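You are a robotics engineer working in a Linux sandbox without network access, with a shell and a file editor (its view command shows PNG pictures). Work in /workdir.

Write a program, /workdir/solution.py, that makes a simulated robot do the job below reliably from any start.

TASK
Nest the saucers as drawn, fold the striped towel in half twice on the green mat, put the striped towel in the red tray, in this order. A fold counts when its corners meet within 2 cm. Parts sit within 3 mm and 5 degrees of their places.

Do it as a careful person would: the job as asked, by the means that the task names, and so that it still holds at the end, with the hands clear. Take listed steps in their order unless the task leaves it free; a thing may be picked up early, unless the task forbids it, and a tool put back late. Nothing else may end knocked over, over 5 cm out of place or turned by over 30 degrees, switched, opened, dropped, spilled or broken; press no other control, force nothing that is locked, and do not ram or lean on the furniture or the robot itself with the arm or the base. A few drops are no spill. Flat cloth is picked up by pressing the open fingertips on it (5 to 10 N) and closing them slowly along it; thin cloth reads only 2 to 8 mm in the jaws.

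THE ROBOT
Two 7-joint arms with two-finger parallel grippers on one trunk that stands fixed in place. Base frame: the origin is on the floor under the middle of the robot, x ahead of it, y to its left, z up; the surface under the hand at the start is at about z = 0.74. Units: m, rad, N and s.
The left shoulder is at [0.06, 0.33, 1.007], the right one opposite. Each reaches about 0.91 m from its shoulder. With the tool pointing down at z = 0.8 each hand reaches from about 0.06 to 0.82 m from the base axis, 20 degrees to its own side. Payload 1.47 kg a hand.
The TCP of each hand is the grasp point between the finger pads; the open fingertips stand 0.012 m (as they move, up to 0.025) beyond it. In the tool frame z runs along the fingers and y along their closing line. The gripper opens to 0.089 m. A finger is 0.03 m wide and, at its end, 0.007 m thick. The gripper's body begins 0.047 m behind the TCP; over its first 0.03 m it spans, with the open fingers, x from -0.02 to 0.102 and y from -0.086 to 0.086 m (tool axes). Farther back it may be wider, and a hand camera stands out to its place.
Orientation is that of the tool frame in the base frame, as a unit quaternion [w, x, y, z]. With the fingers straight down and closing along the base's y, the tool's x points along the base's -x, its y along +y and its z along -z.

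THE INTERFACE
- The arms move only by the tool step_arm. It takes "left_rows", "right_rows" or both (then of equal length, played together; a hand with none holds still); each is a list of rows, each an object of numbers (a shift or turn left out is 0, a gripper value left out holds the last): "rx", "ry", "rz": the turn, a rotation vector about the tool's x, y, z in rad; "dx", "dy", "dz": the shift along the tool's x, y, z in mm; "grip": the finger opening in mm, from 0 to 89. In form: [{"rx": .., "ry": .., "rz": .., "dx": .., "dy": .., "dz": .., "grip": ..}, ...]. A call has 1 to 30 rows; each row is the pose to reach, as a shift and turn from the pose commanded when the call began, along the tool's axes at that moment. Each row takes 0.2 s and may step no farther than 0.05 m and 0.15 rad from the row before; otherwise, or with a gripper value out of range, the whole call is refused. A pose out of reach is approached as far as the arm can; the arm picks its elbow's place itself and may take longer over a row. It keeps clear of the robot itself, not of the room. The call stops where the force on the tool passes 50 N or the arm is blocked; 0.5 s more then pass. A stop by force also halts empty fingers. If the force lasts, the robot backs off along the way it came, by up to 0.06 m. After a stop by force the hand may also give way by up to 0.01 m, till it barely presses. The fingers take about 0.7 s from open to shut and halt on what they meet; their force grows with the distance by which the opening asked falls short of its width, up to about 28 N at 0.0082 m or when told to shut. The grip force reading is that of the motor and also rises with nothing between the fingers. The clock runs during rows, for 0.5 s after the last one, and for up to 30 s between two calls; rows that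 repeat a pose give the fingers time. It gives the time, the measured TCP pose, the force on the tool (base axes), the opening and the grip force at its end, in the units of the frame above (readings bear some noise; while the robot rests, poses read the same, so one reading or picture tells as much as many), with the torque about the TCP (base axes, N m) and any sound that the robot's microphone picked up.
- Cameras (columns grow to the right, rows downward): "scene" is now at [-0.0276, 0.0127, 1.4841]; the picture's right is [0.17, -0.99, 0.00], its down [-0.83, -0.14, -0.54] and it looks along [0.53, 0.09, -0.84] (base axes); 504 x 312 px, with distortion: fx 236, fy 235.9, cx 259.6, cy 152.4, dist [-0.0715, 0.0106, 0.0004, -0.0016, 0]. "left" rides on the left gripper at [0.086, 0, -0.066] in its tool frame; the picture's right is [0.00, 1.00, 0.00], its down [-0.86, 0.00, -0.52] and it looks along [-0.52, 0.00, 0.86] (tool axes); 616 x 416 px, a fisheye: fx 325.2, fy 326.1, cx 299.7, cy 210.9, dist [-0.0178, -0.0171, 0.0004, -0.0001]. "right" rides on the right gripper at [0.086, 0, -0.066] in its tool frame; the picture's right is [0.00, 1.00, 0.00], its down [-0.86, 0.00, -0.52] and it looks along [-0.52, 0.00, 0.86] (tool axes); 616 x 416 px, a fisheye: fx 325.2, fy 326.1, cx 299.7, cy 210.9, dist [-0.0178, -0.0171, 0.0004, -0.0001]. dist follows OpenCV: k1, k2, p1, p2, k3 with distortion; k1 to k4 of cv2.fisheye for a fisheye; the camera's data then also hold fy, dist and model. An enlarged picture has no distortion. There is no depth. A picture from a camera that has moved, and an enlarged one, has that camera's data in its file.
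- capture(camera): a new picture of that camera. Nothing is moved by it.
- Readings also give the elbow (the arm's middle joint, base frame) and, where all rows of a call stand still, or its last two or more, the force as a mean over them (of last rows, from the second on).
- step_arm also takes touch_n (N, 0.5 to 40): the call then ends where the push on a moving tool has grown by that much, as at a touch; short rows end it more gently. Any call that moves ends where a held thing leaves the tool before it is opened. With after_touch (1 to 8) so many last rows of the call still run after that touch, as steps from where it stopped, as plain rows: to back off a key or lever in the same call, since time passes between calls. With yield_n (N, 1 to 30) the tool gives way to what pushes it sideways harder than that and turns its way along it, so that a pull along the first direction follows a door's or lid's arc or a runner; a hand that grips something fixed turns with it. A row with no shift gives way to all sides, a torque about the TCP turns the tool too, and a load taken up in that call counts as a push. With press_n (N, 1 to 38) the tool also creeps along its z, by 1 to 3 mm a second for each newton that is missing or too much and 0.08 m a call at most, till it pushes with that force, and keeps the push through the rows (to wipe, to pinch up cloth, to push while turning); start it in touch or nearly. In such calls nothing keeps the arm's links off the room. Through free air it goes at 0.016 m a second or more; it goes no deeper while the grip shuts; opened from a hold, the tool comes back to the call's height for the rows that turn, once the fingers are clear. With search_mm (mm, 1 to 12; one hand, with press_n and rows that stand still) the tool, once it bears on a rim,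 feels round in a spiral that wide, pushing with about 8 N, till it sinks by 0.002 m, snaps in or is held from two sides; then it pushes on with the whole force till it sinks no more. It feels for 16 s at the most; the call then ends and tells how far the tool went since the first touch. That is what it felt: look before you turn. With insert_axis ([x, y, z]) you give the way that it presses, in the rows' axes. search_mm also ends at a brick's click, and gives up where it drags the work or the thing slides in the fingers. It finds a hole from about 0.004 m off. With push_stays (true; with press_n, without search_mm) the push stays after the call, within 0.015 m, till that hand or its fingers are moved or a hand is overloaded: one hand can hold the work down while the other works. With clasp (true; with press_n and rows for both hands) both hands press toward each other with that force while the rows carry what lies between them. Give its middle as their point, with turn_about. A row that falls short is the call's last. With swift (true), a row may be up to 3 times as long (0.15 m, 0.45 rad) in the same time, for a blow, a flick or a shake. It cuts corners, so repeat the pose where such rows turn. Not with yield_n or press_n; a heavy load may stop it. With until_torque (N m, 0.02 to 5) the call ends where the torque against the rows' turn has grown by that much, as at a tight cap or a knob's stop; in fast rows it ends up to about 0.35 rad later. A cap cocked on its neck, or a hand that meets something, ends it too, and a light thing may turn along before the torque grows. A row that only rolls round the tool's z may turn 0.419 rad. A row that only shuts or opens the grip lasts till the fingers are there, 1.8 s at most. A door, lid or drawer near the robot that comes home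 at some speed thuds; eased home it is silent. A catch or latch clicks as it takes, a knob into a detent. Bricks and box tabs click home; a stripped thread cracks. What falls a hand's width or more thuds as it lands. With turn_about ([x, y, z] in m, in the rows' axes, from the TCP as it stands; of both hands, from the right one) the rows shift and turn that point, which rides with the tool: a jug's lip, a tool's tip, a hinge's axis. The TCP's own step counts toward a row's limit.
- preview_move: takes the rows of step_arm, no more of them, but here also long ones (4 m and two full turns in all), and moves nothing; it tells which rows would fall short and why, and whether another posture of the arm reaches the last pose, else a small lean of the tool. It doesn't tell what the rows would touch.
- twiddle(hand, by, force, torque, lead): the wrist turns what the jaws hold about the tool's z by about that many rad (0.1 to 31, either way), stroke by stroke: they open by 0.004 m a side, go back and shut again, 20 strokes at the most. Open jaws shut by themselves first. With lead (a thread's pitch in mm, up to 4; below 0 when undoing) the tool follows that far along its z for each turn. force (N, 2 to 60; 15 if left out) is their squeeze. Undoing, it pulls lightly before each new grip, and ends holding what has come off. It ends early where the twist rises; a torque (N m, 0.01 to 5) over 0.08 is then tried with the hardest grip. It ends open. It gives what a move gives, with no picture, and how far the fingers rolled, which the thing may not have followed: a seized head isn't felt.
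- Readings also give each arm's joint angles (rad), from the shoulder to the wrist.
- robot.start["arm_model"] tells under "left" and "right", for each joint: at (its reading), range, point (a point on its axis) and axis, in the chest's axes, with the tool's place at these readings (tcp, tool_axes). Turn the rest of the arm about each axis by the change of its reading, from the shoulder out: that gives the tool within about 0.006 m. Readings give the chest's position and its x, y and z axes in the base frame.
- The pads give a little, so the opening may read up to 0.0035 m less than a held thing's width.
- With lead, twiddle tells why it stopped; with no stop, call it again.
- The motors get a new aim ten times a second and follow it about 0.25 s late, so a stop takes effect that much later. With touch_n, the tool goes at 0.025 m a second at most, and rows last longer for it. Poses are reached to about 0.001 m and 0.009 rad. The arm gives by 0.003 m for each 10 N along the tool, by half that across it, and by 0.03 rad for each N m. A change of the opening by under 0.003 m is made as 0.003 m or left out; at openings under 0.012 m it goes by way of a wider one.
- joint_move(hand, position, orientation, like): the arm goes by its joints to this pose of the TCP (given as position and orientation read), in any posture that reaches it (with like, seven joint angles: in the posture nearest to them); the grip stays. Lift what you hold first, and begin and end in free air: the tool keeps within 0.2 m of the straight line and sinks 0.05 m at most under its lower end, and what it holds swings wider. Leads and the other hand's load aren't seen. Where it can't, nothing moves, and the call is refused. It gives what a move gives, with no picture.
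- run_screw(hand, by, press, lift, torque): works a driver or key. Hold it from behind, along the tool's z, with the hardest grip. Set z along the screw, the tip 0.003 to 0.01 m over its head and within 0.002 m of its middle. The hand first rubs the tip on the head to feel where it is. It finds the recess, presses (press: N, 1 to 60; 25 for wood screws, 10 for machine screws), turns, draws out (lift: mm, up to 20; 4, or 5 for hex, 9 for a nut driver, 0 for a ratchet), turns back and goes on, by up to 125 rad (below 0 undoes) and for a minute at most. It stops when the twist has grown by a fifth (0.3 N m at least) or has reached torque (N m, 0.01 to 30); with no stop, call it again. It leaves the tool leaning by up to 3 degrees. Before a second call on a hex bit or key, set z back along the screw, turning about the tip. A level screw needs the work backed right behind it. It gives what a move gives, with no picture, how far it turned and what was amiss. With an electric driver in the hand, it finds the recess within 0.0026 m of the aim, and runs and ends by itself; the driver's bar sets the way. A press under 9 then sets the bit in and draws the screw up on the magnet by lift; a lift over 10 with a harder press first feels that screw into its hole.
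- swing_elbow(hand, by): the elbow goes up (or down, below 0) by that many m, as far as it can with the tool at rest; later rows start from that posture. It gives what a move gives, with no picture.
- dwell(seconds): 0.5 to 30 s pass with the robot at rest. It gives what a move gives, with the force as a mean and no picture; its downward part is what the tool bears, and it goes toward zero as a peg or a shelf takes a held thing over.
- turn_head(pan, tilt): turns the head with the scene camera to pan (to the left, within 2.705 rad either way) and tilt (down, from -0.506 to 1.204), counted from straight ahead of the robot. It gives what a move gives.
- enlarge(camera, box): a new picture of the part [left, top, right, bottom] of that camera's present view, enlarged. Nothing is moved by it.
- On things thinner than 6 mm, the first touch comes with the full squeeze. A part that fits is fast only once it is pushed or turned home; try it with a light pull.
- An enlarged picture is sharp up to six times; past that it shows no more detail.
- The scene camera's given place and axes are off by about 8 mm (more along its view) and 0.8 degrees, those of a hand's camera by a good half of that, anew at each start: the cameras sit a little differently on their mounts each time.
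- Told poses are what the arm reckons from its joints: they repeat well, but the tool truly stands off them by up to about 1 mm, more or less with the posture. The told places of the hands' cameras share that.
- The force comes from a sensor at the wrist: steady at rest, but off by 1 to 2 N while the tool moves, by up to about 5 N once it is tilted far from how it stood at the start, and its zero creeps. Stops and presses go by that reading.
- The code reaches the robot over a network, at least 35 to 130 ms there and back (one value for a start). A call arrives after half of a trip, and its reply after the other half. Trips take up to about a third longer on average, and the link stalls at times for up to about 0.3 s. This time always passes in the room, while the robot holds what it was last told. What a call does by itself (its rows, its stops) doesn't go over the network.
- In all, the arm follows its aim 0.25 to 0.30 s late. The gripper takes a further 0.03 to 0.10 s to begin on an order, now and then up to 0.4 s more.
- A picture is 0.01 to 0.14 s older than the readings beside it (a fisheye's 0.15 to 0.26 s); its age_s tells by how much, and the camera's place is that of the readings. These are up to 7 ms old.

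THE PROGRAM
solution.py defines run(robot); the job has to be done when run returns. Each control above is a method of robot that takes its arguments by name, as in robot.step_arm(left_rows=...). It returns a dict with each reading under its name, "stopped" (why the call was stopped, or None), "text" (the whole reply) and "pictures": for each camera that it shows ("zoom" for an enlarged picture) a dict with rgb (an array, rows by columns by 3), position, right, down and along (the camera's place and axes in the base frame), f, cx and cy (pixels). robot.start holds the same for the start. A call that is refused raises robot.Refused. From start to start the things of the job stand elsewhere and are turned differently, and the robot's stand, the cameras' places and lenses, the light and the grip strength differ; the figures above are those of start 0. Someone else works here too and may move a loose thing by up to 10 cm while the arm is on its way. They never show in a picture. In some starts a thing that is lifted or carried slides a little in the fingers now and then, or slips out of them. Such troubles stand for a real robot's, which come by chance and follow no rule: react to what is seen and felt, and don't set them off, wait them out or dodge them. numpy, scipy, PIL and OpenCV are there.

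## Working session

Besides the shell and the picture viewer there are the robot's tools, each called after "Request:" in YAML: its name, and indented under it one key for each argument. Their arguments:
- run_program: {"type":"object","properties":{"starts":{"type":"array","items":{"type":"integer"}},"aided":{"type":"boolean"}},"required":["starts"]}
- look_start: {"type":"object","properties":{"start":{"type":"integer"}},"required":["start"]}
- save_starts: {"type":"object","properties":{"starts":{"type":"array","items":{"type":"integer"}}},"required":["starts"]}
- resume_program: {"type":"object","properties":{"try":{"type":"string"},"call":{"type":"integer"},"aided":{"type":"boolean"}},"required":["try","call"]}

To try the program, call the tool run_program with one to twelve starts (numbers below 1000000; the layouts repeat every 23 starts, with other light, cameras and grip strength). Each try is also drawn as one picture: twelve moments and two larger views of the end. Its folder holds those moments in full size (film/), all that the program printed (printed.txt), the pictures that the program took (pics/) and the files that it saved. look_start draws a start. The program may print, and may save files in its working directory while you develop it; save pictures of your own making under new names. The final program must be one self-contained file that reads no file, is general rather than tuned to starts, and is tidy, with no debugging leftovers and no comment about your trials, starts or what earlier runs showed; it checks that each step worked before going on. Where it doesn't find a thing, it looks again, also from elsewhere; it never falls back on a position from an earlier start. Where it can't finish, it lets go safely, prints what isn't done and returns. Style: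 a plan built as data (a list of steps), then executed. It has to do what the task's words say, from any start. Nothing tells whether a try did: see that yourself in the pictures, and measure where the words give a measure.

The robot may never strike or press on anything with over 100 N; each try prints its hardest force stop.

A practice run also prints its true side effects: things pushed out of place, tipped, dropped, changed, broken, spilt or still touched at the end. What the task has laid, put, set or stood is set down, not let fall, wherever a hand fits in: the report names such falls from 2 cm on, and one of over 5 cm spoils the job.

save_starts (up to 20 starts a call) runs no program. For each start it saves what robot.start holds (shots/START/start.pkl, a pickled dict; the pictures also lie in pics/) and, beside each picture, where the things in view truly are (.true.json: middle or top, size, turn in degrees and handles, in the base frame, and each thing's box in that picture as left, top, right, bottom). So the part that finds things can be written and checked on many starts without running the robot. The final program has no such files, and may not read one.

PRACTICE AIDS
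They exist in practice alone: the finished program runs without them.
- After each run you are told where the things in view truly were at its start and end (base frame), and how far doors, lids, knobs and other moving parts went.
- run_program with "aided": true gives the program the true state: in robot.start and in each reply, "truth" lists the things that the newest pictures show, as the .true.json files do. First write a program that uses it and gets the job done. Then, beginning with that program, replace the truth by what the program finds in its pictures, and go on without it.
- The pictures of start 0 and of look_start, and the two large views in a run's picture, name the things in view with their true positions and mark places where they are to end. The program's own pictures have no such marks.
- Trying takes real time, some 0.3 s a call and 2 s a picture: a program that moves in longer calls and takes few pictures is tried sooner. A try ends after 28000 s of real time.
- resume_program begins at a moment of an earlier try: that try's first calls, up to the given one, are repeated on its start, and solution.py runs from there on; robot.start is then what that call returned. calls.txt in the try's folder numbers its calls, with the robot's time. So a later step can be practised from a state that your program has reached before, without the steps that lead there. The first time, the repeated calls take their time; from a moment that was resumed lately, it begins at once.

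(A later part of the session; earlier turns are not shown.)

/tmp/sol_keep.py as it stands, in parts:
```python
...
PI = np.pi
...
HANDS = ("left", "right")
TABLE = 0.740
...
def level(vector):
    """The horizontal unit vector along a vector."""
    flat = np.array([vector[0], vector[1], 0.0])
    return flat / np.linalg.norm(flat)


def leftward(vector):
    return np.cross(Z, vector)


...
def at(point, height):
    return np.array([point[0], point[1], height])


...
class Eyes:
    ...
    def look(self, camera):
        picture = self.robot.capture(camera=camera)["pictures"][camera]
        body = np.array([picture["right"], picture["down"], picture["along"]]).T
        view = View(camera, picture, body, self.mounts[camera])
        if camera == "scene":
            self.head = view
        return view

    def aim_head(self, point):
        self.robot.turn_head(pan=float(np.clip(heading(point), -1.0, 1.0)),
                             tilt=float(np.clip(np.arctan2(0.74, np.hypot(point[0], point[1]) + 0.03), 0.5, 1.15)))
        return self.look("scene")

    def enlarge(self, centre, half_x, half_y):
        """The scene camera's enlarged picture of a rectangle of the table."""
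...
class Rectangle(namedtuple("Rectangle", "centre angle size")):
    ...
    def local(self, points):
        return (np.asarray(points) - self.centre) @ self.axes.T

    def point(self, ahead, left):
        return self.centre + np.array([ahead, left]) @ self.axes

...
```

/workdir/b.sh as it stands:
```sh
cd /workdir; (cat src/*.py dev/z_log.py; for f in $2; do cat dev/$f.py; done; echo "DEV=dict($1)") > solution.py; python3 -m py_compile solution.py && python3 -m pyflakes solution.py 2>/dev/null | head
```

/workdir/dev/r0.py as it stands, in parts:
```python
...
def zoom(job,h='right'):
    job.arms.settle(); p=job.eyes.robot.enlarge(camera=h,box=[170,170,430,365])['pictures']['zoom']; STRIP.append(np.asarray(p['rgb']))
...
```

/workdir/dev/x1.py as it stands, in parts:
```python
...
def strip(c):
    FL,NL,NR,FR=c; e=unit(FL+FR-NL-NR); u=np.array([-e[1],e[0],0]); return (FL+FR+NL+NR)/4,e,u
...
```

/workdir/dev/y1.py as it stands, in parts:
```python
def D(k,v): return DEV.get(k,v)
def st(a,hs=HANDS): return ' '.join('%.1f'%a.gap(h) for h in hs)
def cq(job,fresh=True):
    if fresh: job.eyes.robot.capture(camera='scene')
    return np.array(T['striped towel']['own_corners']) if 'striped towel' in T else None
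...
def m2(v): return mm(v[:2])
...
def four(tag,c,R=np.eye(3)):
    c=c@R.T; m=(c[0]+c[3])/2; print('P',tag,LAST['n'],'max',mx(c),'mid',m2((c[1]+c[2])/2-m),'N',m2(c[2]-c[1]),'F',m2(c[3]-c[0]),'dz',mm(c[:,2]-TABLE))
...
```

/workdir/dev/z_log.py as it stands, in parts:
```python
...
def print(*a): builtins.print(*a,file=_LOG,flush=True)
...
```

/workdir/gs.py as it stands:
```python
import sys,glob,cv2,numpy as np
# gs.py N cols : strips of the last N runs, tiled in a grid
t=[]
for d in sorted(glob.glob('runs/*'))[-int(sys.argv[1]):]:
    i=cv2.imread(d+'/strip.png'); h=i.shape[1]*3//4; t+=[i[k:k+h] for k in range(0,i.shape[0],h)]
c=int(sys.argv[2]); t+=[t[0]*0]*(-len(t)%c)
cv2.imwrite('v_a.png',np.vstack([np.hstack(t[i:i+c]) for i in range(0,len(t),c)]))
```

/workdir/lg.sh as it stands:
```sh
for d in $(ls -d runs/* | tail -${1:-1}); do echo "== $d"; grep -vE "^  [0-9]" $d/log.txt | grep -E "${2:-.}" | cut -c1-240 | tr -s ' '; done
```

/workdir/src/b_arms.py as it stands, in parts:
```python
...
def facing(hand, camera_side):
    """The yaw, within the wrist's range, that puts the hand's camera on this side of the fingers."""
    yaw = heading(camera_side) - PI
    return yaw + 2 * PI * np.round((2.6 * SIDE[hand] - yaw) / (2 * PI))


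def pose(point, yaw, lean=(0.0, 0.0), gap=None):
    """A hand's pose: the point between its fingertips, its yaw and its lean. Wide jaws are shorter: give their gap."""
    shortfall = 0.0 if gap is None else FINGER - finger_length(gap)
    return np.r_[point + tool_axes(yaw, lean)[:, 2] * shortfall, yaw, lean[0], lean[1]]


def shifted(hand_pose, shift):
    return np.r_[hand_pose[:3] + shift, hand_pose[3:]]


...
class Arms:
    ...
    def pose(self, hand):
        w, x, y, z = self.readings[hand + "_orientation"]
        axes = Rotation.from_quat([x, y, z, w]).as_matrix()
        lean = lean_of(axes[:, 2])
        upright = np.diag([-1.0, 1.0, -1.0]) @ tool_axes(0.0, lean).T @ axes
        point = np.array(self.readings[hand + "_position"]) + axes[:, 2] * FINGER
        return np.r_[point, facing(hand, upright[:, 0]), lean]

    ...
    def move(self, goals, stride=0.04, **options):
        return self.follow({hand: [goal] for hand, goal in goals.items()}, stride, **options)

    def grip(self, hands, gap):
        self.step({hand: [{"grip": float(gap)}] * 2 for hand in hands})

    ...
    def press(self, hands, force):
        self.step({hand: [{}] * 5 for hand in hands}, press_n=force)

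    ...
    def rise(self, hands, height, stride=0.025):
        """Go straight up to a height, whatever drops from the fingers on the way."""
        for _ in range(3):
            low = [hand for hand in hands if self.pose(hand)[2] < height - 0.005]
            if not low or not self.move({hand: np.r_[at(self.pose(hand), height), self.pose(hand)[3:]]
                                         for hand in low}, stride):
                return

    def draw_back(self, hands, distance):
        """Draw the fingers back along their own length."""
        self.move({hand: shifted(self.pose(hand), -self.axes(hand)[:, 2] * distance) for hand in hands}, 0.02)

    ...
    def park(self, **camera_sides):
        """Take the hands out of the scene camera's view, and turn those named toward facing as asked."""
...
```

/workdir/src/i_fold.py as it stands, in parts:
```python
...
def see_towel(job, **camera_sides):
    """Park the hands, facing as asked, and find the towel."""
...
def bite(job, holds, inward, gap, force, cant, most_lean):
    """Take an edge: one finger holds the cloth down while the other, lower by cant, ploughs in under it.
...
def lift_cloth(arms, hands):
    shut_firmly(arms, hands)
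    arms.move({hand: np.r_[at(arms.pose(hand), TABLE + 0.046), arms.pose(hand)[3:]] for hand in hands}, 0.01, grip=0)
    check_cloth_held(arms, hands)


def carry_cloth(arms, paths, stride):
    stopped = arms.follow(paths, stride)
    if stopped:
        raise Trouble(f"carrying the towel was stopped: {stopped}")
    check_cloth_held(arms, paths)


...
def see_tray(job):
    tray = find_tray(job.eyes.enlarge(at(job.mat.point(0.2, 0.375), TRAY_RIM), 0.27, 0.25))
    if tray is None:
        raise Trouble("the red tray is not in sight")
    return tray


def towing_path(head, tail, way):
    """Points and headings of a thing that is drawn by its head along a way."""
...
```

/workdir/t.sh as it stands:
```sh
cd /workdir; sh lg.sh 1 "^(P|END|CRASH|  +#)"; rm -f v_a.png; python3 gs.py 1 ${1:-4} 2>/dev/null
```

View /workdir/v_a.png

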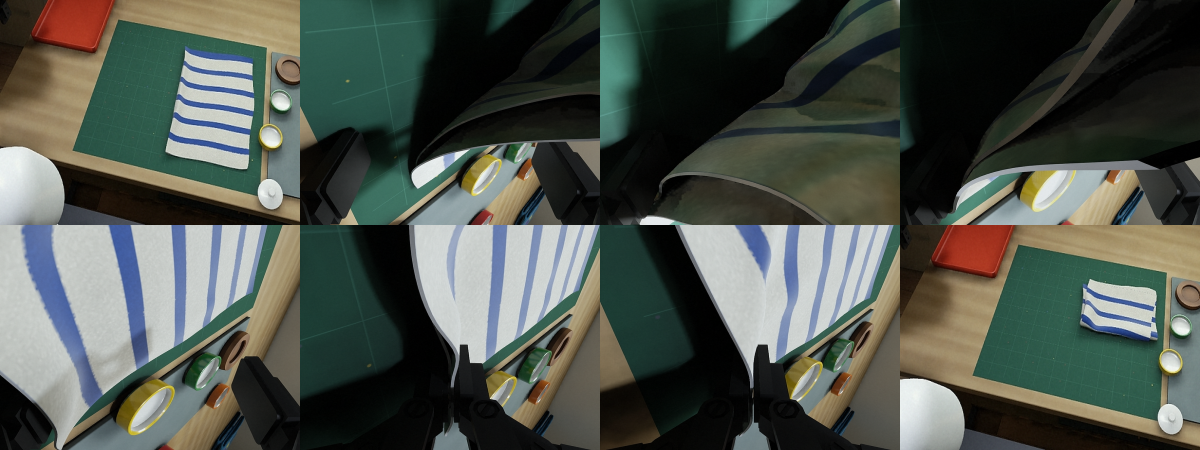

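```bash
cd /workdir; sed -i 's/^SCOOP_LEAN, SCOOP_GAP = .*/SCOOP_LEAN, SCOOP_GAP = 0.85, 86/; s/^RAMP_HEIGHT = .*/RAMP_HEIGHT = 0.105/; s/^SCOOP_AT, CORNER_WIDTH = .*/SCOOP_AT, CORNER_WIDTH = 0.095, 0.042/; s/^SHORT = .*/SHORT = 0.0/; s/^ASIDE = .*/ASIDE = 0.006/' src/i_fold.py
cat > dev/y3.py <<'E'
def main(job):
    a=job.arms; t=see_towel(job,left=X,right=Y); ref=at(t.near_right,TABLE)
    def pr(tag):
        c=cq(job); print('P',tag,'Bn',m2(c[1]-ref),'N',m2(c[2]-c[1]),'Bf',m2(c[0]-ref),'F',m2(c[3]-c[0]),a.readings['right_ft_force'])
    pr('start')
    for f,l,F,dx in ((0.15,0.025,1.0,0.012),(0.25,0.025,2.5,0.012),(0.05,0.025,5,-0.012)):
        p=ref+X*f+Y*l; yaw=facing('right',Y)
        a.move({'right':pose(p+Z*0.04,yaw)},grip=0); a.move({'right':pose(p+Z*0.012,yaw)},0.02); a.press(['right'],F); pr('pressed %.1f z %.1f'%(F,1000*(a.pose('right')[2]-TABLE)))
        a.move({'right':shifted(a.pose('right'),X*dx)},0.004,press_n=F); pr('dragged')
        a.rise(['right'],TABLE+0.04); pr('up')
E
sh b.sh "$(cat dev/m2.txt)" "r0 y1 y3"
```

```text
(no output)
```

Request:
resume_program:
  try: "157_start2"
  call: 72
  aided: true

```text
start 2: the program ran to its end; ended at 173 s after 34 calls; force stops 0; side effects: none; picture: runs/163_start2/film.png
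truly, at the start (base frame, m): blue mixing saucer middle [0.295, -0.347, 0.755], turned -71.0 degrees; green mixing saucer middle [0.503, -0.18, 0.755], turned 83.0 degrees; yellow mixing saucer middle [0.405, -0.156, 0.755], turned 110.0 degrees; orange mixing saucer middle [0.593, -0.335, 0.755], turned 157.0 degrees; red mixing saucer middle [0.43, -0.354, 0.755], turned -104.0 degrees; saucer lid middle [0.279, -0.161, 0.759], turned 6.0 degrees; striped towel middle [0.371, 0.467, 0.732], its own corners [[0.49, 0.613, 0.635], [0.198, 0.625, 0.682], [0.258, 0.246, 0.742], [0.553, 0.295, 0.744]], 86% lying open; green mat top [0.475, 0.1, 0.74], turned -90.0 degrees; linen tray top [0.675, 0.475, 0.744], turned -90.0 degrees; saucer board middle [0.475, -0.255, 0.743], turned -90.0 degrees; saucer stand middle [0.605, -0.207, 0.753], turned -90.0 degrees; red tray middle [0.675, 0.475, 0.752], turned -90.0 degrees
truly, at the end (base frame, m): blue mixing saucer middle [0.295, -0.347, 0.755], turned -71.0 degrees; green mixing saucer middle [0.503, -0.18, 0.755], turned 83.0 degrees; yellow mixing saucer middle [0.405, -0.156, 0.755], turned 110.0 degrees; orange mixing saucer middle [0.593, -0.335, 0.755], turned 157.0 degrees; red mixing saucer middle [0.43, -0.354, 0.755], turned -104.0 degrees; saucer lid middle [0.279, -0.161, 0.759], turned 6.0 degrees; striped towel middle [0.468, -0.002, 0.742], its own corners [[0.621, -0.103, 0.741], [0.322, -0.098, 0.741], [0.32, -0.105, 0.744], [0.618, -0.106, 0.746]], 54% lying open; green mat top [0.475, 0.1, 0.74], turned -90.0 degrees; linen tray top [0.675, 0.475, 0.744], turned -90.0 degrees; saucer board middle [0.475, -0.255, 0.743], turned -90.0 degrees; saucer stand middle [0.605, -0.207, 0.753], turned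 -90.0 degrees; red tray middle [0.675, 0.475, 0.752], turned -90.0 degrees
```

```bash
cd /workdir; sh t.sh
```

```text
== runs/163_start2
P start Bn [6,7] N [-5,-4] Bf [302,10] F [-3,-1] [-0.1, -0.3, -0.2]
P pressed 1.0 z 9.5 Bn [6,7] N [-5,-4] Bf [302,10] F [-3,-1] [0.1, -0.2, -0.5]
P dragged Bn [6,7] N [-5,-4] Bf [302,10] F [-3,-1] [0.0, -0.5, -0.1]
P up Bn [6,7] N [-5,-4] Bf [302,10] F [-3,-1] [-0.2, -0.4, -0.2]
P pressed 2.5 z 5.6 Bn [6,7] N [-5,-4] Bf [302,10] F [-3,-1] [-0.1, -0.1, -0.1]
P dragged Bn [7,7] N [-2,-7] Bf [306,11] F [-3,-2] [-0.9, -0.3, 1.6]
P up Bn [6,7] N [-1,-7] Bf [306,11] F [-4,-2] [0.0, -0.4, -0.2]
P pressed 5.0 z 2.6 Bn [7,7] N [-2,-7] Bf [306,11] F [-4,-2] [-0.8, -0.3, 2.8]
P dragged Bn [-2,9] N [-2,-6] Bf [297,5] F [-4,-2] [2.3, -0.5, 5.1]
P up Bn [-3,10] N [-2,-7] Bf [296,5] F [-3,-3] [-0.2, 0.0, -0.7]
```

```bash
cd /workdir; sh b.sh "only='towel'" "y1 w3b" 2>/dev/null; cat > dev/w3b.py <<'E'
def let_go(job):
    a=job.arms
    try:
        a.grip(HANDS,25); a.rise(HANDS,TABLE+0.15); a.park()
    except Exception: pass
E
sh b.sh "only='towel'" "y1 w3b"
```

```text
(no output)
```

Request:
run_program:
  starts: [0,9,19,11,22,18]
  aided: true

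```text
start 0: the program ran to its end; ended at 204 s after 105 calls; force stops 0; side effects: none; picture: runs/164_start0/film.png
truly, at the start (base frame, m): blue mixing saucer middle [0.33, -0.353, 0.755], turned -90.0 degrees; green mixing saucer middle [0.511, -0.228, 0.755], turned 159.0 degrees; yellow mixing saucer middle [0.411, -0.187, 0.752], turned 33.0 degrees; orange mixing saucer middle [0.51, -0.415, 0.753], turned 113.0 degrees; red mixing saucer middle [0.425, -0.304, 0.755], turned 93.0 degrees; saucer lid middle [0.313, -0.211, 0.76], turned 103.0 degrees; striped towel middle [0.398, 0.346, 0.742], its own corners [[0.582, 0.52, 0.745], [0.302, 0.575, 0.715], [0.216, 0.176, 0.722], [0.503, 0.114, 0.744]], 100% lying open; green mat top [0.475, 0.05, 0.74], turned -90.0 degrees; linen tray top [0.675, 0.425, 0.744], turned -90.0 degrees; red tray middle [0.675, 0.425, 0.752], turned -90.0 degrees; saucer board middle [0.475, -0.305, 0.743], turned -90.0 degrees; saucer stand middle [0.605, -0.257, 0.753], turned -90.0 degrees
truly, at the end (base frame, m): blue mixing saucer middle [0.33, -0.353, 0.755], turned -90.0 degrees; green mixing saucer middle [0.511, -0.228, 0.755], turned 159.0 degrees; yellow mixing saucer middle [0.408, -0.199, 0.754], turned 29.0 degrees; orange mixing saucer middle [0.51, -0.415, 0.753], turned 113.0 degrees; red mixing saucer middle [0.425, -0.304, 0.755], turned 93.0 degrees; saucer lid middle [0.313, -0.211, 0.76], turned 103.0 degrees; striped towel middle [0.663, 0.431, 0.749], its own corners [[0.557, 0.363, 0.745], [0.574, 0.359, 0.75], [0.564, 0.346, 0.745], [0.563, 0.362, 0.747]], 27% lying open; green mat top [0.475, 0.05, 0.74], turned -90.0 degrees; linen tray top [0.675, 0.425, 0.744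], turned -90.0 degrees; saucer board middle [0.475, -0.305, 0.743], turned -90.0 degrees; red tray middle [0.675, 0.425, 0.752], turned -90.0 degrees; saucer stand middle [0.605, -0.257, 0.753], turned -90.0 degrees

start 9: the program ran to its end; ended at 201 s after 104 calls; force stops 0; side effects: none; picture: runs/164_start9/film.png
truly, at the start (base frame, m): blue mixing saucer middle [0.3, -0.492, 0.755], turned 109.0 degrees; green mixing saucer middle [0.508, -0.407, 0.755], turned -90.0 degrees; yellow mixing saucer middle [0.422, -0.375, 0.755], turned -93.0 degrees; orange mixing saucer middle [0.5, -0.564, 0.753], turned -112.0 degrees; red mixing saucer middle [0.419, -0.503, 0.755], turned -90.0 degrees; saucer lid middle [0.329, -0.388, 0.76], turned 105.0 degrees; striped towel middle [0.38, 0.195, 0.739], its own corners [[0.461, 0.433, 0.708], [0.231, 0.356, 0.677], [0.301, -0.047, 0.742], [0.586, 0.045, 0.744]], 99% lying open; green mat top [0.475, -0.1, 0.74], turned -90.0 degrees; linen tray top [0.675, 0.275, 0.744], turned -90.0 degrees; saucer board middle [0.475, -0.455, 0.743], turned -90.0 degrees; saucer stand middle [0.605, -0.407, 0.753], turned -90.0 degrees
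truly, at the end (base frame, m): blue mixing saucer middle [0.3, -0.492, 0.755], turned 109.0 degrees; green mixing saucer middle [0.508, -0.407, 0.755], turned -90.0 degrees; yellow mixing saucer middle [0.422, -0.375, 0.755], turned -93.0 degrees; orange mixing saucer middle [0.5, -0.564, 0.753], turned -112.0 degrees; red mixing saucer middle [0.419, -0.503, 0.755], turned -90.0 degrees; saucer lid middle [0.329, -0.388, 0.76], turned 105.0 degrees; striped towel middle [0.639, 0.276, 0.754], its own corners [[0.5, 0.257, 0.761], [0.572, 0.212, 0.756], [0.568, 0.197, 0.752], [0.505, 0.264, 0.776]], 28% lying open; green mat top [0.475, -0.1, 0.74], turned -90.0 degrees; linen tray top [0.675, 0.275, 0.744], turned -90.0 degrees; saucer board middle [0.475, -0.455, 0.743], turned -90.0 degrees; saucer stand middle [0.605, -0.407, 0.753], turned -90.0 degrees; red tray middle [0.675, 0.275, 0.752], turned -90.0 degrees
truly, parts that move: light switch rocker turns from -7 (shut) to 7 (open) degrees: 7 at the start, 7 to 7 on the way, 7 at the end

start 19: the program ran to its end; ended at 205 s after 106 calls; force stops 0; side effects: none; picture: runs/164_start19/film.png
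truly, at the start (base frame, m): blue mixing saucer middle [0.374, -0.386, 0.755], turned 79.0 degrees; green mixing saucer middle [0.556, -0.295, 0.755], turned -105.0 degrees; yellow mixing saucer middle [0.512, -0.201, 0.754], turned -13.0 degrees; orange mixing saucer middle [0.619, -0.397, 0.755], turned -54.0 degrees; red mixing saucer middle [0.456, -0.345, 0.755], turned 13.0 degrees; saucer lid middle [0.347, -0.277, 0.76], turned -47.0 degrees; striped towel middle [0.417, 0.388, 0.736], its own corners [[0.524, 0.569, 0.665], [0.274, 0.57, 0.681], [0.313, 0.158, 0.742], [0.606, 0.22, 0.744]], 92% lying open; green mat top [0.525, 0.05, 0.74], turned -90.0 degrees; linen tray top [0.725, 0.425, 0.744], turned -90.0 degrees; saucer board middle [0.525, -0.305, 0.743], turned -90.0 degrees
truly, at the end (base frame, m): blue mixing saucer middle [0.374, -0.386, 0.755], turned 79.0 degrees; green mixing saucer middle [0.556, -0.295, 0.755], turned -105.0 degrees; yellow mixing saucer middle [0.512, -0.202, 0.755], turned -14.0 degrees; orange mixing saucer middle [0.619, -0.397, 0.755], turned -54.0 degrees; red mixing saucer middle [0.456, -0.345, 0.755], turned 13.0 degrees; saucer lid middle [0.347, -0.277, 0.76], turned -47.0 degrees; striped towel middle [0.711, 0.43, 0.749], its own corners [[0.602, 0.365, 0.745], [0.617, 0.363, 0.75], [0.615, 0.345, 0.745], [0.608, 0.367, 0.748]], 28% lying open; green mat top [0.525, 0.05, 0.74], turned -90.0 degrees; linen tray top [0.725, 0.425, 0.744], turned -90.0 degrees; saucer board middle [0.525, -0.305, 0.743], turned -90.0 degrees; red tray middle [0.725, 0.425, 0.752], turned -90.0 degrees; saucer stand middle [0.655, -0.257, 0.753], turned -90.0 degrees

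start 11: the program ran to its end; ended at 237 s after 126 calls; force stops 0; side effects: none; picture: runs/164_start11/film.png
truly, at the start (base frame, m): blue mixing saucer middle [0.276, -0.332, 0.755], turned -94.0 degrees; green mixing saucer middle [0.455, -0.153, 0.755], turned -150.0 degrees; yellow mixing saucer middle [0.358, -0.188, 0.755], turned -47.0 degrees; orange mixing saucer middle [0.546, -0.342, 0.755], turned 48.0 degrees; red mixing saucer middle [0.369, -0.303, 0.755], turned -90.0 degrees; saucer lid middle [0.252, -0.2, 0.76], turned 147.0 degrees; striped towel middle [0.317, 0.437, 0.736], its own corners [[0.423, 0.619, 0.666], [0.179, 0.617, 0.678], [0.212, 0.206, 0.742], [0.505, 0.268, 0.744]], 92% lying open; green mat top [0.425, 0.1, 0.74], turned -90.0 degrees; linen tray top [0.625, 0.475, 0.744], turned -90.0 degrees; saucer stand middle [0.555, -0.207, 0.753], turned -90.0 degrees; saucer board middle [0.425, -0.255, 0.743], turned -90.0 degrees; red tray middle [0.625, 0.475, 0.752], turned -90.0 degrees
truly, at the end (base frame, m): blue mixing saucer middle [0.276, -0.332, 0.755], turned -94.0 degrees; green mixing saucer middle [0.455, -0.153, 0.755], turned -150.0 degrees; yellow mixing saucer middle [0.358, -0.188, 0.755], turned -47.0 degrees; orange mixing saucer middle [0.546, -0.342, 0.755], turned 48.0 degrees; red mixing saucer middle [0.369, -0.303, 0.755], turned -90.0 degrees; saucer lid middle [0.252, -0.2, 0.76], turned 147.0 degrees; striped towel middle [0.615, 0.477, 0.75], its own corners [[0.506, 0.407, 0.745], [0.529, 0.405, 0.75], [0.527, 0.39, 0.745], [0.51, 0.408, 0.748]], 28% lying open; green mat top [0.425, 0.1, 0.74], turned -90.0 degrees; linen tray top [0.625, 0.475, 0.744], turned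 -90.0 degrees; red tray middle [0.625, 0.475, 0.752], turned -90.0 degrees; saucer board middle [0.425, -0.255, 0.743], turned -90.0 degrees; saucer stand middle [0.555, -0.207, 0.753], turned -90.0 degrees

start 22: the program ran to its end; ended at 224 s after 126 calls; force stops 0; side effects: none; picture: runs/164_start22/film.png
truly, at the start (base frame, m): blue mixing saucer middle [0.48, -0.493, 0.755], turned -1.0 degrees; green mixing saucer middle [0.558, -0.385, 0.755], turned 136.0 degrees; yellow mixing saucer middle [0.469, -0.407, 0.755], turned -90.0 degrees; orange mixing saucer middle [0.39, -0.564, 0.753], turned -102.0 degrees; red mixing saucer middle [0.633, -0.521, 0.755], turned 94.0 degrees; saucer lid middle [0.359, -0.346, 0.759], turned -180.0 degrees; striped towel middle [0.411, 0.223, 0.737], its own corners [[0.562, 0.422, 0.707], [0.266, 0.429, 0.714], [0.278, 0.016, 0.717], [0.564, 0.02, 0.744]], 95% lying open; green mat top [0.525, -0.1, 0.74], turned -90.0 degrees; linen tray top [0.725, 0.275, 0.744], turned -90.0 degrees; saucer board middle [0.525, -0.455, 0.743], turned -90.0 degrees; saucer stand middle [0.655, -0.407, 0.753], turned -90.0 degrees
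truly, at the end (base frame, m): blue mixing saucer middle [0.48, -0.493, 0.755], turned -1.0 degrees; green mixing saucer middle [0.558, -0.385, 0.755], turned 136.0 degrees; yellow mixing saucer middle [0.469, -0.407, 0.755], turned -90.0 degrees; orange mixing saucer middle [0.39, -0.564, 0.753], turned -102.0 degrees; red mixing saucer middle [0.633, -0.521, 0.755], turned 94.0 degrees; saucer lid middle [0.359, -0.346, 0.759], turned -180.0 degrees; striped towel middle [0.719, 0.272, 0.749], its own corners [[0.614, 0.203, 0.745], [0.633, 0.193, 0.749], [0.637, 0.174, 0.745], [0.616, 0.202, 0.748]], 29% lying open; green mat top [0.525, -0.1, 0.74], turned -90.0 degrees; linen tray top [0.725, 0.275, 0.744], turned -90.0 degrees; saucer board middle [0.525, -0.455, 0.743], turned -90.0 degrees; saucer stand middle [0.655, -0.407, 0.753], turned -90.0 degrees
truly, parts that move: light switch rocker turns from -7 (shut) to 7 (open) degrees: 7 at the start, 7 to 7 on the way, 7 at the end

start 18: the program ran to its end; ended at 118 s after 54 calls; force stops 0; side effects: none; picture: runs/164_start18/film.png
truly, at the start (base frame, m): blue mixing saucer middle [0.681, -0.308, 0.755], turned -4.0 degrees; green mixing saucer middle [0.431, -0.349, 0.755], turned -90.0 degrees; yellow mixing saucer middle [0.552, -0.143, 0.753], turned 69.0 degrees; orange mixing saucer middle [0.608, -0.303, 0.755], turned -90.0 degrees; red mixing saucer middle [0.521, -0.284, 0.755], turned -11.0 degrees; saucer lid middle [0.41, -0.181, 0.76], turned -141.0 degrees; striped towel middle [0.456, 0.402, 0.738], its own corners [[0.626, 0.605, 0.741], [0.329, 0.624, 0.723], [0.325, 0.209, 0.691], [0.587, 0.184, 0.744]], 95% lying open; green mat top [0.575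, 0.1, 0.74], turned -90.0 degrees; linen tray top [0.775, 0.475, 0.744], turned -90.0 degrees; saucer board middle [0.575, -0.255, 0.743], turned -90.0 degrees; saucer stand middle [0.705, -0.207, 0.753], turned -90.0 degrees
truly, at the end (base frame, m): blue mixing saucer middle [0.681, -0.308, 0.755], turned -4.0 degrees; green mixing saucer middle [0.431, -0.349, 0.755], turned -90.0 degrees; yellow mixing saucer middle [0.551, -0.147, 0.754], turned 69.0 degrees; orange mixing saucer middle [0.608, -0.303, 0.755], turned -90.0 degrees; red mixing saucer middle [0.521, -0.284, 0.755], turned -11.0 degrees; saucer lid middle [0.41, -0.181, 0.76], turned -141.0 degrees; striped towel middle [0.529, -0.001, 0.742], its own corners [[0.681, -0.103, 0.741], [0.381, -0.099, 0.741], [0.385, -0.105, 0.744], [0.681, -0.1, 0.745]], 51% lying open; green mat top [0.575, 0.1, 0.74], turned -90.0 degrees; linen tray top [0.775, 0.475, 0.744], turned -90.0 degrees; saucer stand middle [0.705, -0.207, 0.753], turned -90.0 degrees; saucer board middle [0.575, -0.255, 0.743], turned -90.0 degrees; red tray middle [0.775, 0.475, 0.752], turned -90.0 degrees; saucer leaflet middle [1.026, 0.248, 0.873], turned -90.0 degrees
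```

```bash
cd /workdir; sh lg.sh 6 "^(P|CRASH|  +#|fold|put|spread|Not)"
```

```text
== runs/164_start0
P f1 53 N [-5,-6] F [-2,-4] at [325,-119]
P held 2.4 2.4 depth [17,26] w [47,51] F [-6,-5] viserr [3,-3]
P f2 85 max 18 mid [3,-4] N [17,1] F [-4,-2] dz [1,6,1,2]
P tray 104 max 18 mid [10,9] N [13,-10] F [1,6] dz [5,10,5,7]
== runs/164_start11
P f1 74 N [-2,-6] F [0,-2] at [325,-100]
P held 2.5 2.5 depth [18,26] w [47,50] F [-4,-4] viserr [1,-3]
P f2 106 max 14 mid [-1,0] N [14,0] F [-4,-3] dz [1,6,3,2]
P tray 125 max 27 mid [10,20] N [15,-2] F [-1,4] dz [5,10,5,8]
== runs/164_start18
 # 51 left hand out of reach, approached as far as the arm can: row 2 (row 2: the arm would meet the other arm; short by 0.01 m and 0.0 rad)
fold the towel once: the left hand does not get to [0.4 0.1 0.9]
 # 53 left hand out of reach, approached as far as the arm can: row 1 (row 1: the arm would meet the other arm; short by 0.006 m and 0.0 rad)
Not done: fold the towel once; fold the towel again; put the towel in the tray
== runs/164_start19
P f1 55 N [-4,-7] F [-1,0] at [336,-119]
P held 2.4 2.4 depth [14,24] w [44,49] F [-6,-3] viserr [2,-3]
P f2 87 max 19 mid [4,1] N [18,1] F [-5,0] dz [1,6,1,3]
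P tray 105 max 24 mid [12,11] N [18,-2] F [-2,6] dz [5,10,5,8]
== runs/164_start22
P f1 75 N [-3,-8] F [-1,-8] at [341,-117]
P held 2.3 2.3 depth [15,26] w [45,50] F [-6,-10] viserr [0,-5]
P f2 107 max 20 mid [3,-3] N [19,1] F [-5,-7] dz [1,6,1,2]
P tray 125 max 37 mid [19,20] N [19,4] F [1,2] dz [5,9,5,8]
== runs/164_start9
P f1 53 N [-4,-8] F [-5,-14] at [333,-117]
P held 2.4 2.4 depth [14,25] w [46,50] F [-8,-16] viserr [-2,-11]
P f2 85 max 24 mid [-4,-8] N [20,3] F [-7,-14] dz [1,4,1,1]
P tray 103 max 95 mid [56,68] N [15,-4] F [-7,5] dz [21,16,12,36]
```

```bash
cd /workdir; for s in 0 11 19 22 9; do awk '/STEP.*put the/{f=1} f' runs/164_start$s/log.txt | grep -E "^  [0-9].* left" | awk '{for(i=1;i<=NF;i++) if($i=="op") printf "%s:%.1f/%.0f ",$1,$(i+1)*1000,$(i+2)}END{print ""}'; done; grep "^C" runs/164_start11/log.txt; cat > mk.py <<'E'
import sys,re,numpy as np
l=[x for x in open('runs/%s/log.txt'%sys.argv[1]) if x.startswith('C mat')][-1]
c=[int(v) for v in re.search(r'\[(-?\d+),(-?\d+)\]',l).groups()]
m={k:[float(v) for v in b.split(',')] for k,b in re.findall(r"'(\w+)': array\(\[([^\]]*)\]",l)}
m={k:[round(x/1000,5) for x in v[:3]]+[round(float(np.radians(x)),5) for x in v[3:]] for k,v in m.items()}; m.setdefault('left',[0.0]*6)
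print('mat=[%.4f,%.4f,0.74],ang=0.0,mounts=%s'%(c[0]/1000,c[1]/1000,m))
E
python3 mk.py 164_start11; python3 - <<'E'
import cv2,numpy as np
t=[]
for s in (11,22,9):
    i=cv2.imread(f'/workdir/runs/164_start{s}/strip.png'); t+=[i[-300:-150],i[-150:]]
import glob
t=[]
for s in (11,22,9):
    f=sorted(glob.glob(f'/workdir/runs/164_start{s}/pics/*zoom.png'))
    t.append(np.vstack([cv2.resize(cv2.imread(x),(400,300),interpolation=cv2.INTER_AREA) for x in (f[-4],f[-1])]))
cv2.imwrite('/workdir/v_a.png',np.hstack(t))
E
```

```text
88:58.5/0 89:58.5/0 91:58.5/0 92:59.2/2 93:6.5/23 95:3.2/27 96:3.2/28 97:3.2/28 98:3.2/28 99:22.4/0 100:22.4/0 101:22.4/0 102:22.4/0 
109:57.6/0 110:57.6/0 112:57.6/0 113:58.3/3 114:8.6/28 116:3.6/28 117:3.2/27 118:3.2/28 119:3.2/28 120:22.3/0 121:22.3/0 122:22.3/0 123:22.3/0 
90:58.3/0 91:58.3/0 93:58.3/0 94:59.5/3 95:7.6/27 97:3.2/28 98:3.2/28 99:3.2/28 100:22.3/0 101:22.3/0 102:22.3/0 103:22.3/0 
110:57.8/0 111:57.8/0 113:57.8/0 114:58.5/2 115:5.7/17 117:3.0/28 118:3.0/28 119:3.0/28 120:22.0/0 121:22.0/0 122:22.0/0 123:22.0/0 
88:58.3/0 89:58.3/0 91:58.3/0 92:59.3/3 93:8.9/28 95:7.9/27 96:7.9/27 97:2.4/11 98:22.3/0 99:22.3/0 100:22.3/0 101:22.3/0 
C mat [425,100] [-0.2 -0.3] {'right': array([ 3.5,  0.2,  2.3, -0.3,  0.4, -0.4]), 'scene': array([-7.7,  3.7, -1.9, -0.3,  0.6, -0.5])}
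mat=[0.4250,0.1000,0.74],ang=0.0,mounts={'right': [0.0035, 0.0002, 0.0023, -0.00524, 0.00698, -0.00698], 'scene': [-0.0077, 0.0037, -0.0019, -0.00524, 0.01047, -0.00873], 'left': [0.0, 0.0, 0.0, 0.0, 0.0, 0.0]}
```

View /workdir/v_a.png

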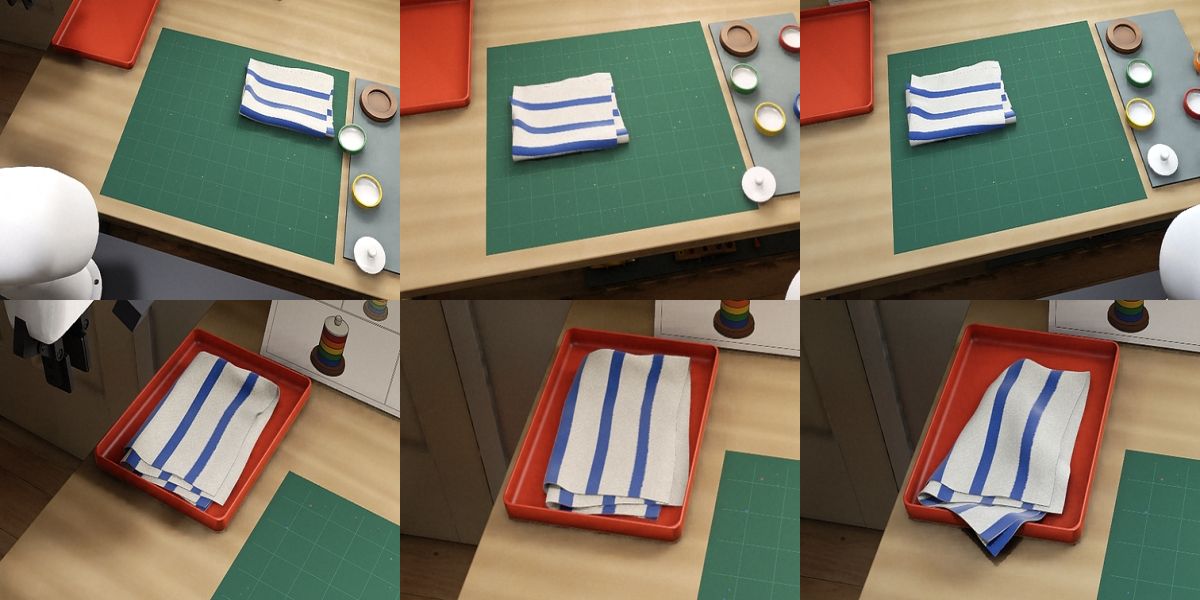

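```bash
cd /workdir; python3 mk.py 164_start11 > dev/m11.txt; python3 mk.py 164_start22 > dev/m22.txt;  python3 mk.py 164_start9 > dev/m9.txt; cat > dev/y4.py <<'E'
def rz(a): return Rotation.from_euler('z',a).as_matrix()
def stow(job):
    a=job.arms; t=see_towel(job,left=Y); tray=see_tray(job); four('start',cq(job))
    side=level(t.near_left-t.near_right); fw=leftward(side); spine=(t.near_left+t.near_right)/2; d=D('d',0.035)
    bite(job,{'left':(spine-fw*d,facing('left',side))},-fw,d*1000+16,9,D('cant',0.007),0.18); y0=a.pose('left')[3]
    def pr(tag): four(tag+' '+st(a,['left']),cq(job),rz(y0-a.pose('left')[3]))
    pr('bit'); lift_cloth(a,['left']); pr('lifted'); STRIP.append(job.eyes.enlarge(t.centre,0.13,0.15).rgb); STRIP.append(job.eyes.look('left').rgb)
    head=at(a.pose('left'),TABLE); L=0.11; tail=head-fw*L
    def P(p,f,h,lean=0.2): return pose(at(p,TABLE+h),facing('left',-leftward(f)),-f*lean)
    if D('mode',0)==0:
        way=[head+fw*0.03+side*0.05,head+side*0.12,tray.point(0.0,-0.17),tray.point(0.0,-0.08),tray.point(0.0,0.06)]
        tp=towing_path(head,tail,way)
        path=[P(p,f,np.interp(tray.local(p)[1],[-0.22,-0.18,-0.07,-0.03],[0.035,0.06,0.06,0.045])) for p,f in tp]
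        n=len(path)
        for part in (path[:n//3],path[n//3:2*n//3],path[2*n//3:]):
            carry_cloth(a,{'left':part},0.02); pr('tow'); STRIP.append(job.eyes.enlarge(a.pose('left')[:3],0.17,0.2).rgb)
        carry_cloth(a,{'left':[P(tray.point(0.0,0.06),Y,0.02,0.4)]},0.02); pr('down')
    else:
        H=D('H',0.16)
        carry_cloth(a,{'left':[P(head-fw*0.03,fw,0.09,0),P(head-fw*0.08,fw,H,0)]},0.015); pr('hung'); STRIP.append(job.eyes.enlarge(a.pose('left')[:3]-Z*0.07,0.15,0.17).rgb)
        carry_cloth(a,{'left':[P(tray.point(0,-0.085),Y,H+0.01,0)]},0.02); pr('over')
        carry_cloth(a,{'left':[P(tray.point(0,-0.08),Y,0.135,0),P(tray.point(0,-0.02),Y,0.08,0.1),P(tray.point(0,0.06),Y,0.02,0.4)]},0.012); pr('down')
    a.grip(["left"],22); a.draw_back(["left"],0.08); a.park(); job.eyes.aim_head(job.mat.point(0.1,0.2)); four('tray',cq(job,False),rz(PI/2)); STRIP.append(job.eyes.enlarge(tray.centre,0.15,0.15).rgb)
E
sh b.sh "$(cat dev/m11.txt),a=2" "r0 y1 y4"
```

```text
(no output)
```

Request:
resume_program:
  try: "164_start11"
  call: 106
  aided: true

```text
start 11: the program ran to its end; ended at 240 s after 38 calls; force stops 0; side effects: none; picture: runs/165_start11/film.png
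truly, at the start (base frame, m): blue mixing saucer middle [0.276, -0.332, 0.755], turned -94.0 degrees; green mixing saucer middle [0.455, -0.153, 0.755], turned -150.0 degrees; yellow mixing saucer middle [0.358, -0.188, 0.755], turned -47.0 degrees; orange mixing saucer middle [0.546, -0.342, 0.755], turned 48.0 degrees; red mixing saucer middle [0.369, -0.303, 0.755], turned -90.0 degrees; saucer lid middle [0.252, -0.2, 0.76], turned 147.0 degrees; striped towel middle [0.317, 0.437, 0.736], its own corners [[0.423, 0.619, 0.666], [0.179, 0.617, 0.678], [0.212, 0.206, 0.742], [0.505, 0.268, 0.744]], 92% lying open; green mat top [0.425, 0.1, 0.74], turned -90.0 degrees; linen tray top [0.625, 0.475, 0.744], turned -90.0 degrees; saucer stand middle [0.555, -0.207, 0.753], turned -90.0 degrees; saucer board middle [0.425, -0.255, 0.743], turned -90.0 degrees; red tray middle [0.625, 0.475, 0.752], turned -90.0 degrees
truly, at the end (base frame, m): blue mixing saucer middle [0.276, -0.332, 0.755], turned -94.0 degrees; green mixing saucer middle [0.455, -0.153, 0.755], turned -150.0 degrees; yellow mixing saucer middle [0.358, -0.188, 0.755], turned -47.0 degrees; orange mixing saucer middle [0.546, -0.342, 0.755], turned 48.0 degrees; red mixing saucer middle [0.369, -0.303, 0.755], turned -90.0 degrees; saucer lid middle [0.252, -0.2, 0.76], turned 147.0 degrees; striped towel middle [0.622, 0.488, 0.749], its own corners [[0.516, 0.413, 0.745], [0.518, 0.441, 0.75], [0.517, 0.422, 0.748], [0.513, 0.424, 0.747]], 28% lying open; green mat top [0.425, 0.1, 0.74], turned -90.0 degrees; linen tray top [0.625, 0.475, 0.744], turned -90.0 degrees; red tray middle [0.625, 0.475, 0.752], turned -90.0 degrees; saucer board middle [0.425, -0.255, 0.743], turned -90.0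 degrees; saucer stand middle [0.555, -0.207, 0.753], turned -90.0 degrees
```

```bash
cd /workdir; sh t.sh
```

```text
== runs/165_start11
P start 6 max 15 mid [-1,1] N [15,0] F [-4,-4] dz [1,6,3,3]
P bit 6.1 13 max 16 mid [-2,3] N [16,-2] F [-4,-3] dz [1,6,3,3]
P lifted 4.0 17 max 22 mid [-9,2] N [18,-1] F [-7,-4] dz [1,6,4,3]
P tow 4.0 21 max 22 mid [-9,3] N [17,-1] F [-7,-3] dz [1,6,4,3]
P tow 4.0 24 max 22 mid [-9,3] N [17,-1] F [-8,-2] dz [1,6,4,3]
P tow 4.0 27 max 28 mid [-13,3] N [18,0] F [-11,-3] dz [5,10,8,7]
P down 4.0 30 max 28 mid [-12,3] N [18,-2] F [-11,-3] dz [5,10,8,7]
P tray 37 max 29 mid [-13,3] N [19,-1] F [-11,-3] dz [5,10,8,7]
```

View /workdir/v_a.png

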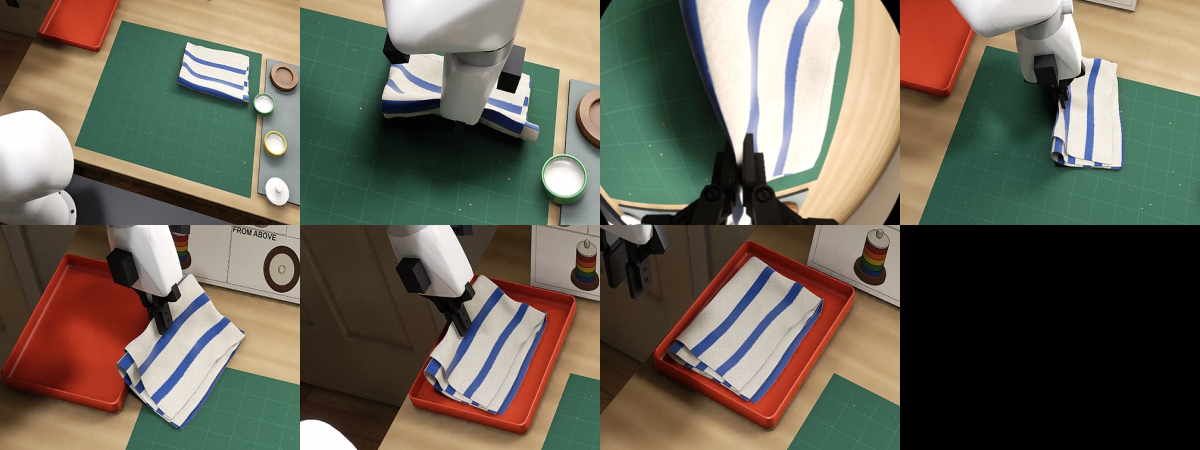

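```bash
cd /workdir; sh b.sh "$(cat dev/m11.txt),a=2,mode=1" "r0 y1 y4"
```

```text
(no output)
```

Request:
resume_program:
  try: "164_start11"
  call: 106
  aided: true

```text
start 11: the program ran to its end; ended at 233 s after 33 calls; force stops 0; side effects: none; picture: runs/166_start11/film.png
truly, at the start (base frame, m): blue mixing saucer middle [0.276, -0.332, 0.755], turned -94.0 degrees; green mixing saucer middle [0.455, -0.153, 0.755], turned -150.0 degrees; yellow mixing saucer middle [0.358, -0.188, 0.755], turned -47.0 degrees; orange mixing saucer middle [0.546, -0.342, 0.755], turned 48.0 degrees; red mixing saucer middle [0.369, -0.303, 0.755], turned -90.0 degrees; saucer lid middle [0.252, -0.2, 0.76], turned 147.0 degrees; striped towel middle [0.317, 0.437, 0.736], its own corners [[0.423, 0.619, 0.666], [0.179, 0.617, 0.678], [0.212, 0.206, 0.742], [0.505, 0.268, 0.744]], 92% lying open; green mat top [0.425, 0.1, 0.74], turned -90.0 degrees; linen tray top [0.625, 0.475, 0.744], turned -90.0 degrees; saucer stand middle [0.555, -0.207, 0.753], turned -90.0 degrees; saucer board middle [0.425, -0.255, 0.743], turned -90.0 degrees; red tray middle [0.625, 0.475, 0.752], turned -90.0 degrees
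truly, at the end (base frame, m): blue mixing saucer middle [0.276, -0.332, 0.755], turned -94.0 degrees; green mixing saucer middle [0.455, -0.153, 0.755], turned -150.0 degrees; yellow mixing saucer middle [0.358, -0.188, 0.755], turned -47.0 degrees; orange mixing saucer middle [0.546, -0.342, 0.755], turned 48.0 degrees; red mixing saucer middle [0.369, -0.303, 0.755], turned -90.0 degrees; saucer lid middle [0.252, -0.2, 0.76], turned 147.0 degrees; striped towel middle [0.623, 0.484, 0.753], its own corners [[0.525, 0.468, 0.745], [0.526, 0.428, 0.749], [0.547, 0.404, 0.745], [0.531, 0.412, 0.745]], 25% lying open; green mat top [0.425, 0.1, 0.74], turned -90.0 degrees; linen tray top [0.625, 0.475, 0.744], turned -90.0 degrees; red tray middle [0.625, 0.475, 0.752], turned -90.0 degrees; saucer board middle [0.425, -0.255, 0.743], turned -90.0 degrees; saucer stand middle [0.555, -0.207, 0.753], turned -90.0 degrees
```

```bash
cd /workdir; sh t.sh 5
```

```text
== runs/166_start11
P start 6 max 15 mid [-1,1] N [15,0] F [-4,-4] dz [1,6,3,3]
P bit 4.3 13 max 18 mid [-3,3] N [17,-3] F [-4,-3] dz [1,6,3,3]
P lifted 4.0 16 max 21 mid [-8,2] N [17,-1] F [-7,-4] dz [1,6,4,3]
P hung 4.0 20 max 41 mid [16,7] N [-17,4] F [7,8] dz [26,54,33,35]
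P over 4.0 23 max 58 mid [32,1] N [-22,13] F [16,12] dz [37,64,39,41]
P down 3.6 25 max 68 mid [25,9] N [23,20] F [56,4] dz [5,9,5,5]
P tray 32 max 68 mid [24,9] N [24,21] F [56,6] dz [5,9,5,5]
```

View /workdir/v_a.png

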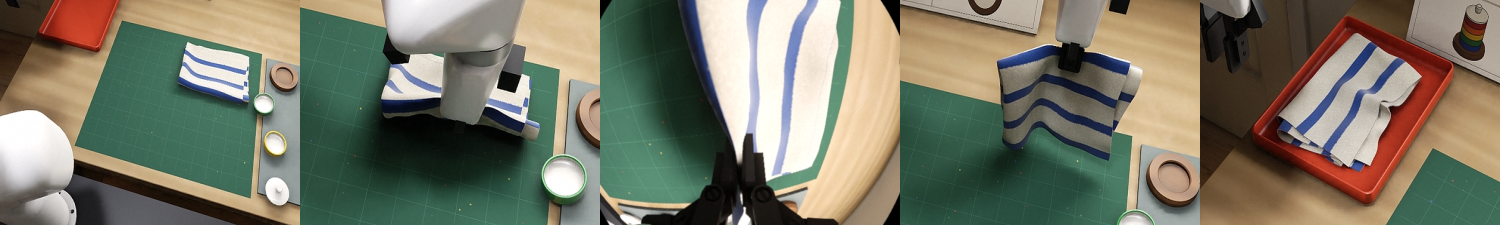

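```bash
cd /workdir; sh b.sh "$(cat dev/m11.txt),a=2,d=0.02" "r0 y1 y4"
```

```text
(no output)
```

Request:
resume_program:
  try: "164_start11"
  call: 106
  aided: true

```text
start 11: the program ran to its end; ended at 237 s after 37 calls; force stops 0; side effects: none; picture: runs/167_start11/film.png
truly, at the start (base frame, m): blue mixing saucer middle [0.276, -0.332, 0.755], turned -94.0 degrees; green mixing saucer middle [0.455, -0.153, 0.755], turned -150.0 degrees; yellow mixing saucer middle [0.358, -0.188, 0.755], turned -47.0 degrees; orange mixing saucer middle [0.546, -0.342, 0.755], turned 48.0 degrees; red mixing saucer middle [0.369, -0.303, 0.755], turned -90.0 degrees; saucer lid middle [0.252, -0.2, 0.76], turned 147.0 degrees; striped towel middle [0.317, 0.437, 0.736], its own corners [[0.423, 0.619, 0.666], [0.179, 0.617, 0.678], [0.212, 0.206, 0.742], [0.505, 0.268, 0.744]], 92% lying open; green mat top [0.425, 0.1, 0.74], turned -90.0 degrees; linen tray top [0.625, 0.475, 0.744], turned -90.0 degrees; saucer stand middle [0.555, -0.207, 0.753], turned -90.0 degrees; saucer board middle [0.425, -0.255, 0.743], turned -90.0 degrees; red tray middle [0.625, 0.475, 0.752], turned -90.0 degrees
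truly, at the end (base frame, m): blue mixing saucer middle [0.276, -0.332, 0.755], turned -94.0 degrees; green mixing saucer middle [0.455, -0.153, 0.755], turned -150.0 degrees; yellow mixing saucer middle [0.358, -0.188, 0.755], turned -47.0 degrees; orange mixing saucer middle [0.546, -0.342, 0.755], turned 48.0 degrees; red mixing saucer middle [0.369, -0.303, 0.755], turned -90.0 degrees; saucer lid middle [0.252, -0.2, 0.76], turned 147.0 degrees; striped towel middle [0.616, 0.478, 0.749], its own corners [[0.508, 0.41, 0.745], [0.51, 0.434, 0.75], [0.51, 0.411, 0.748], [0.505, 0.414, 0.748]], 27% lying open; green mat top [0.425, 0.1, 0.74], turned -90.0 degrees; linen tray top [0.625, 0.475, 0.744], turned -90.0 degrees; red tray middle [0.625, 0.475, 0.752], turned -90.0 degrees; saucer board middle [0.425, -0.255, 0.743], turned -90.0 degrees; saucer stand middle [0.555, -0.207, 0.753], turned -90.0 degrees
```

```bash
cd /workdir; sh t.sh 5; sh b.sh "$(cat dev/m11.txt),a=2,d=0.06,cant=0.009" "r0 y1 y4"
```

```text
== runs/167_start11
P start 6 max 15 mid [-1,1] N [15,0] F [-4,-4] dz [1,6,3,3]
P bit 10.1 13 max 18 mid [-2,1] N [18,0] F [-4,-4] dz [1,6,3,3]
P lifted 8.6 16 max 20 mid [-5,2] N [20,0] F [-5,-4] dz [1,6,3,3]
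P tow 3.6 20 max 23 mid [-8,3] N [23,0] F [-4,-2] dz [1,6,4,3]
P tow 3.6 23 max 23 mid [-9,4] N [22,0] F [-4,-3] dz [1,6,4,3]
P tow 3.6 26 max 25 mid [-10,4] N [23,0] F [-5,-3] dz [5,10,8,8]
P down 3.6 29 max 25 mid [-10,4] N [23,-1] F [-4,-3] dz [5,10,8,8]
P tray 36 max 25 mid [-11,3] N [23,0] F [-4,-3] dz [5,10,8,8]
```

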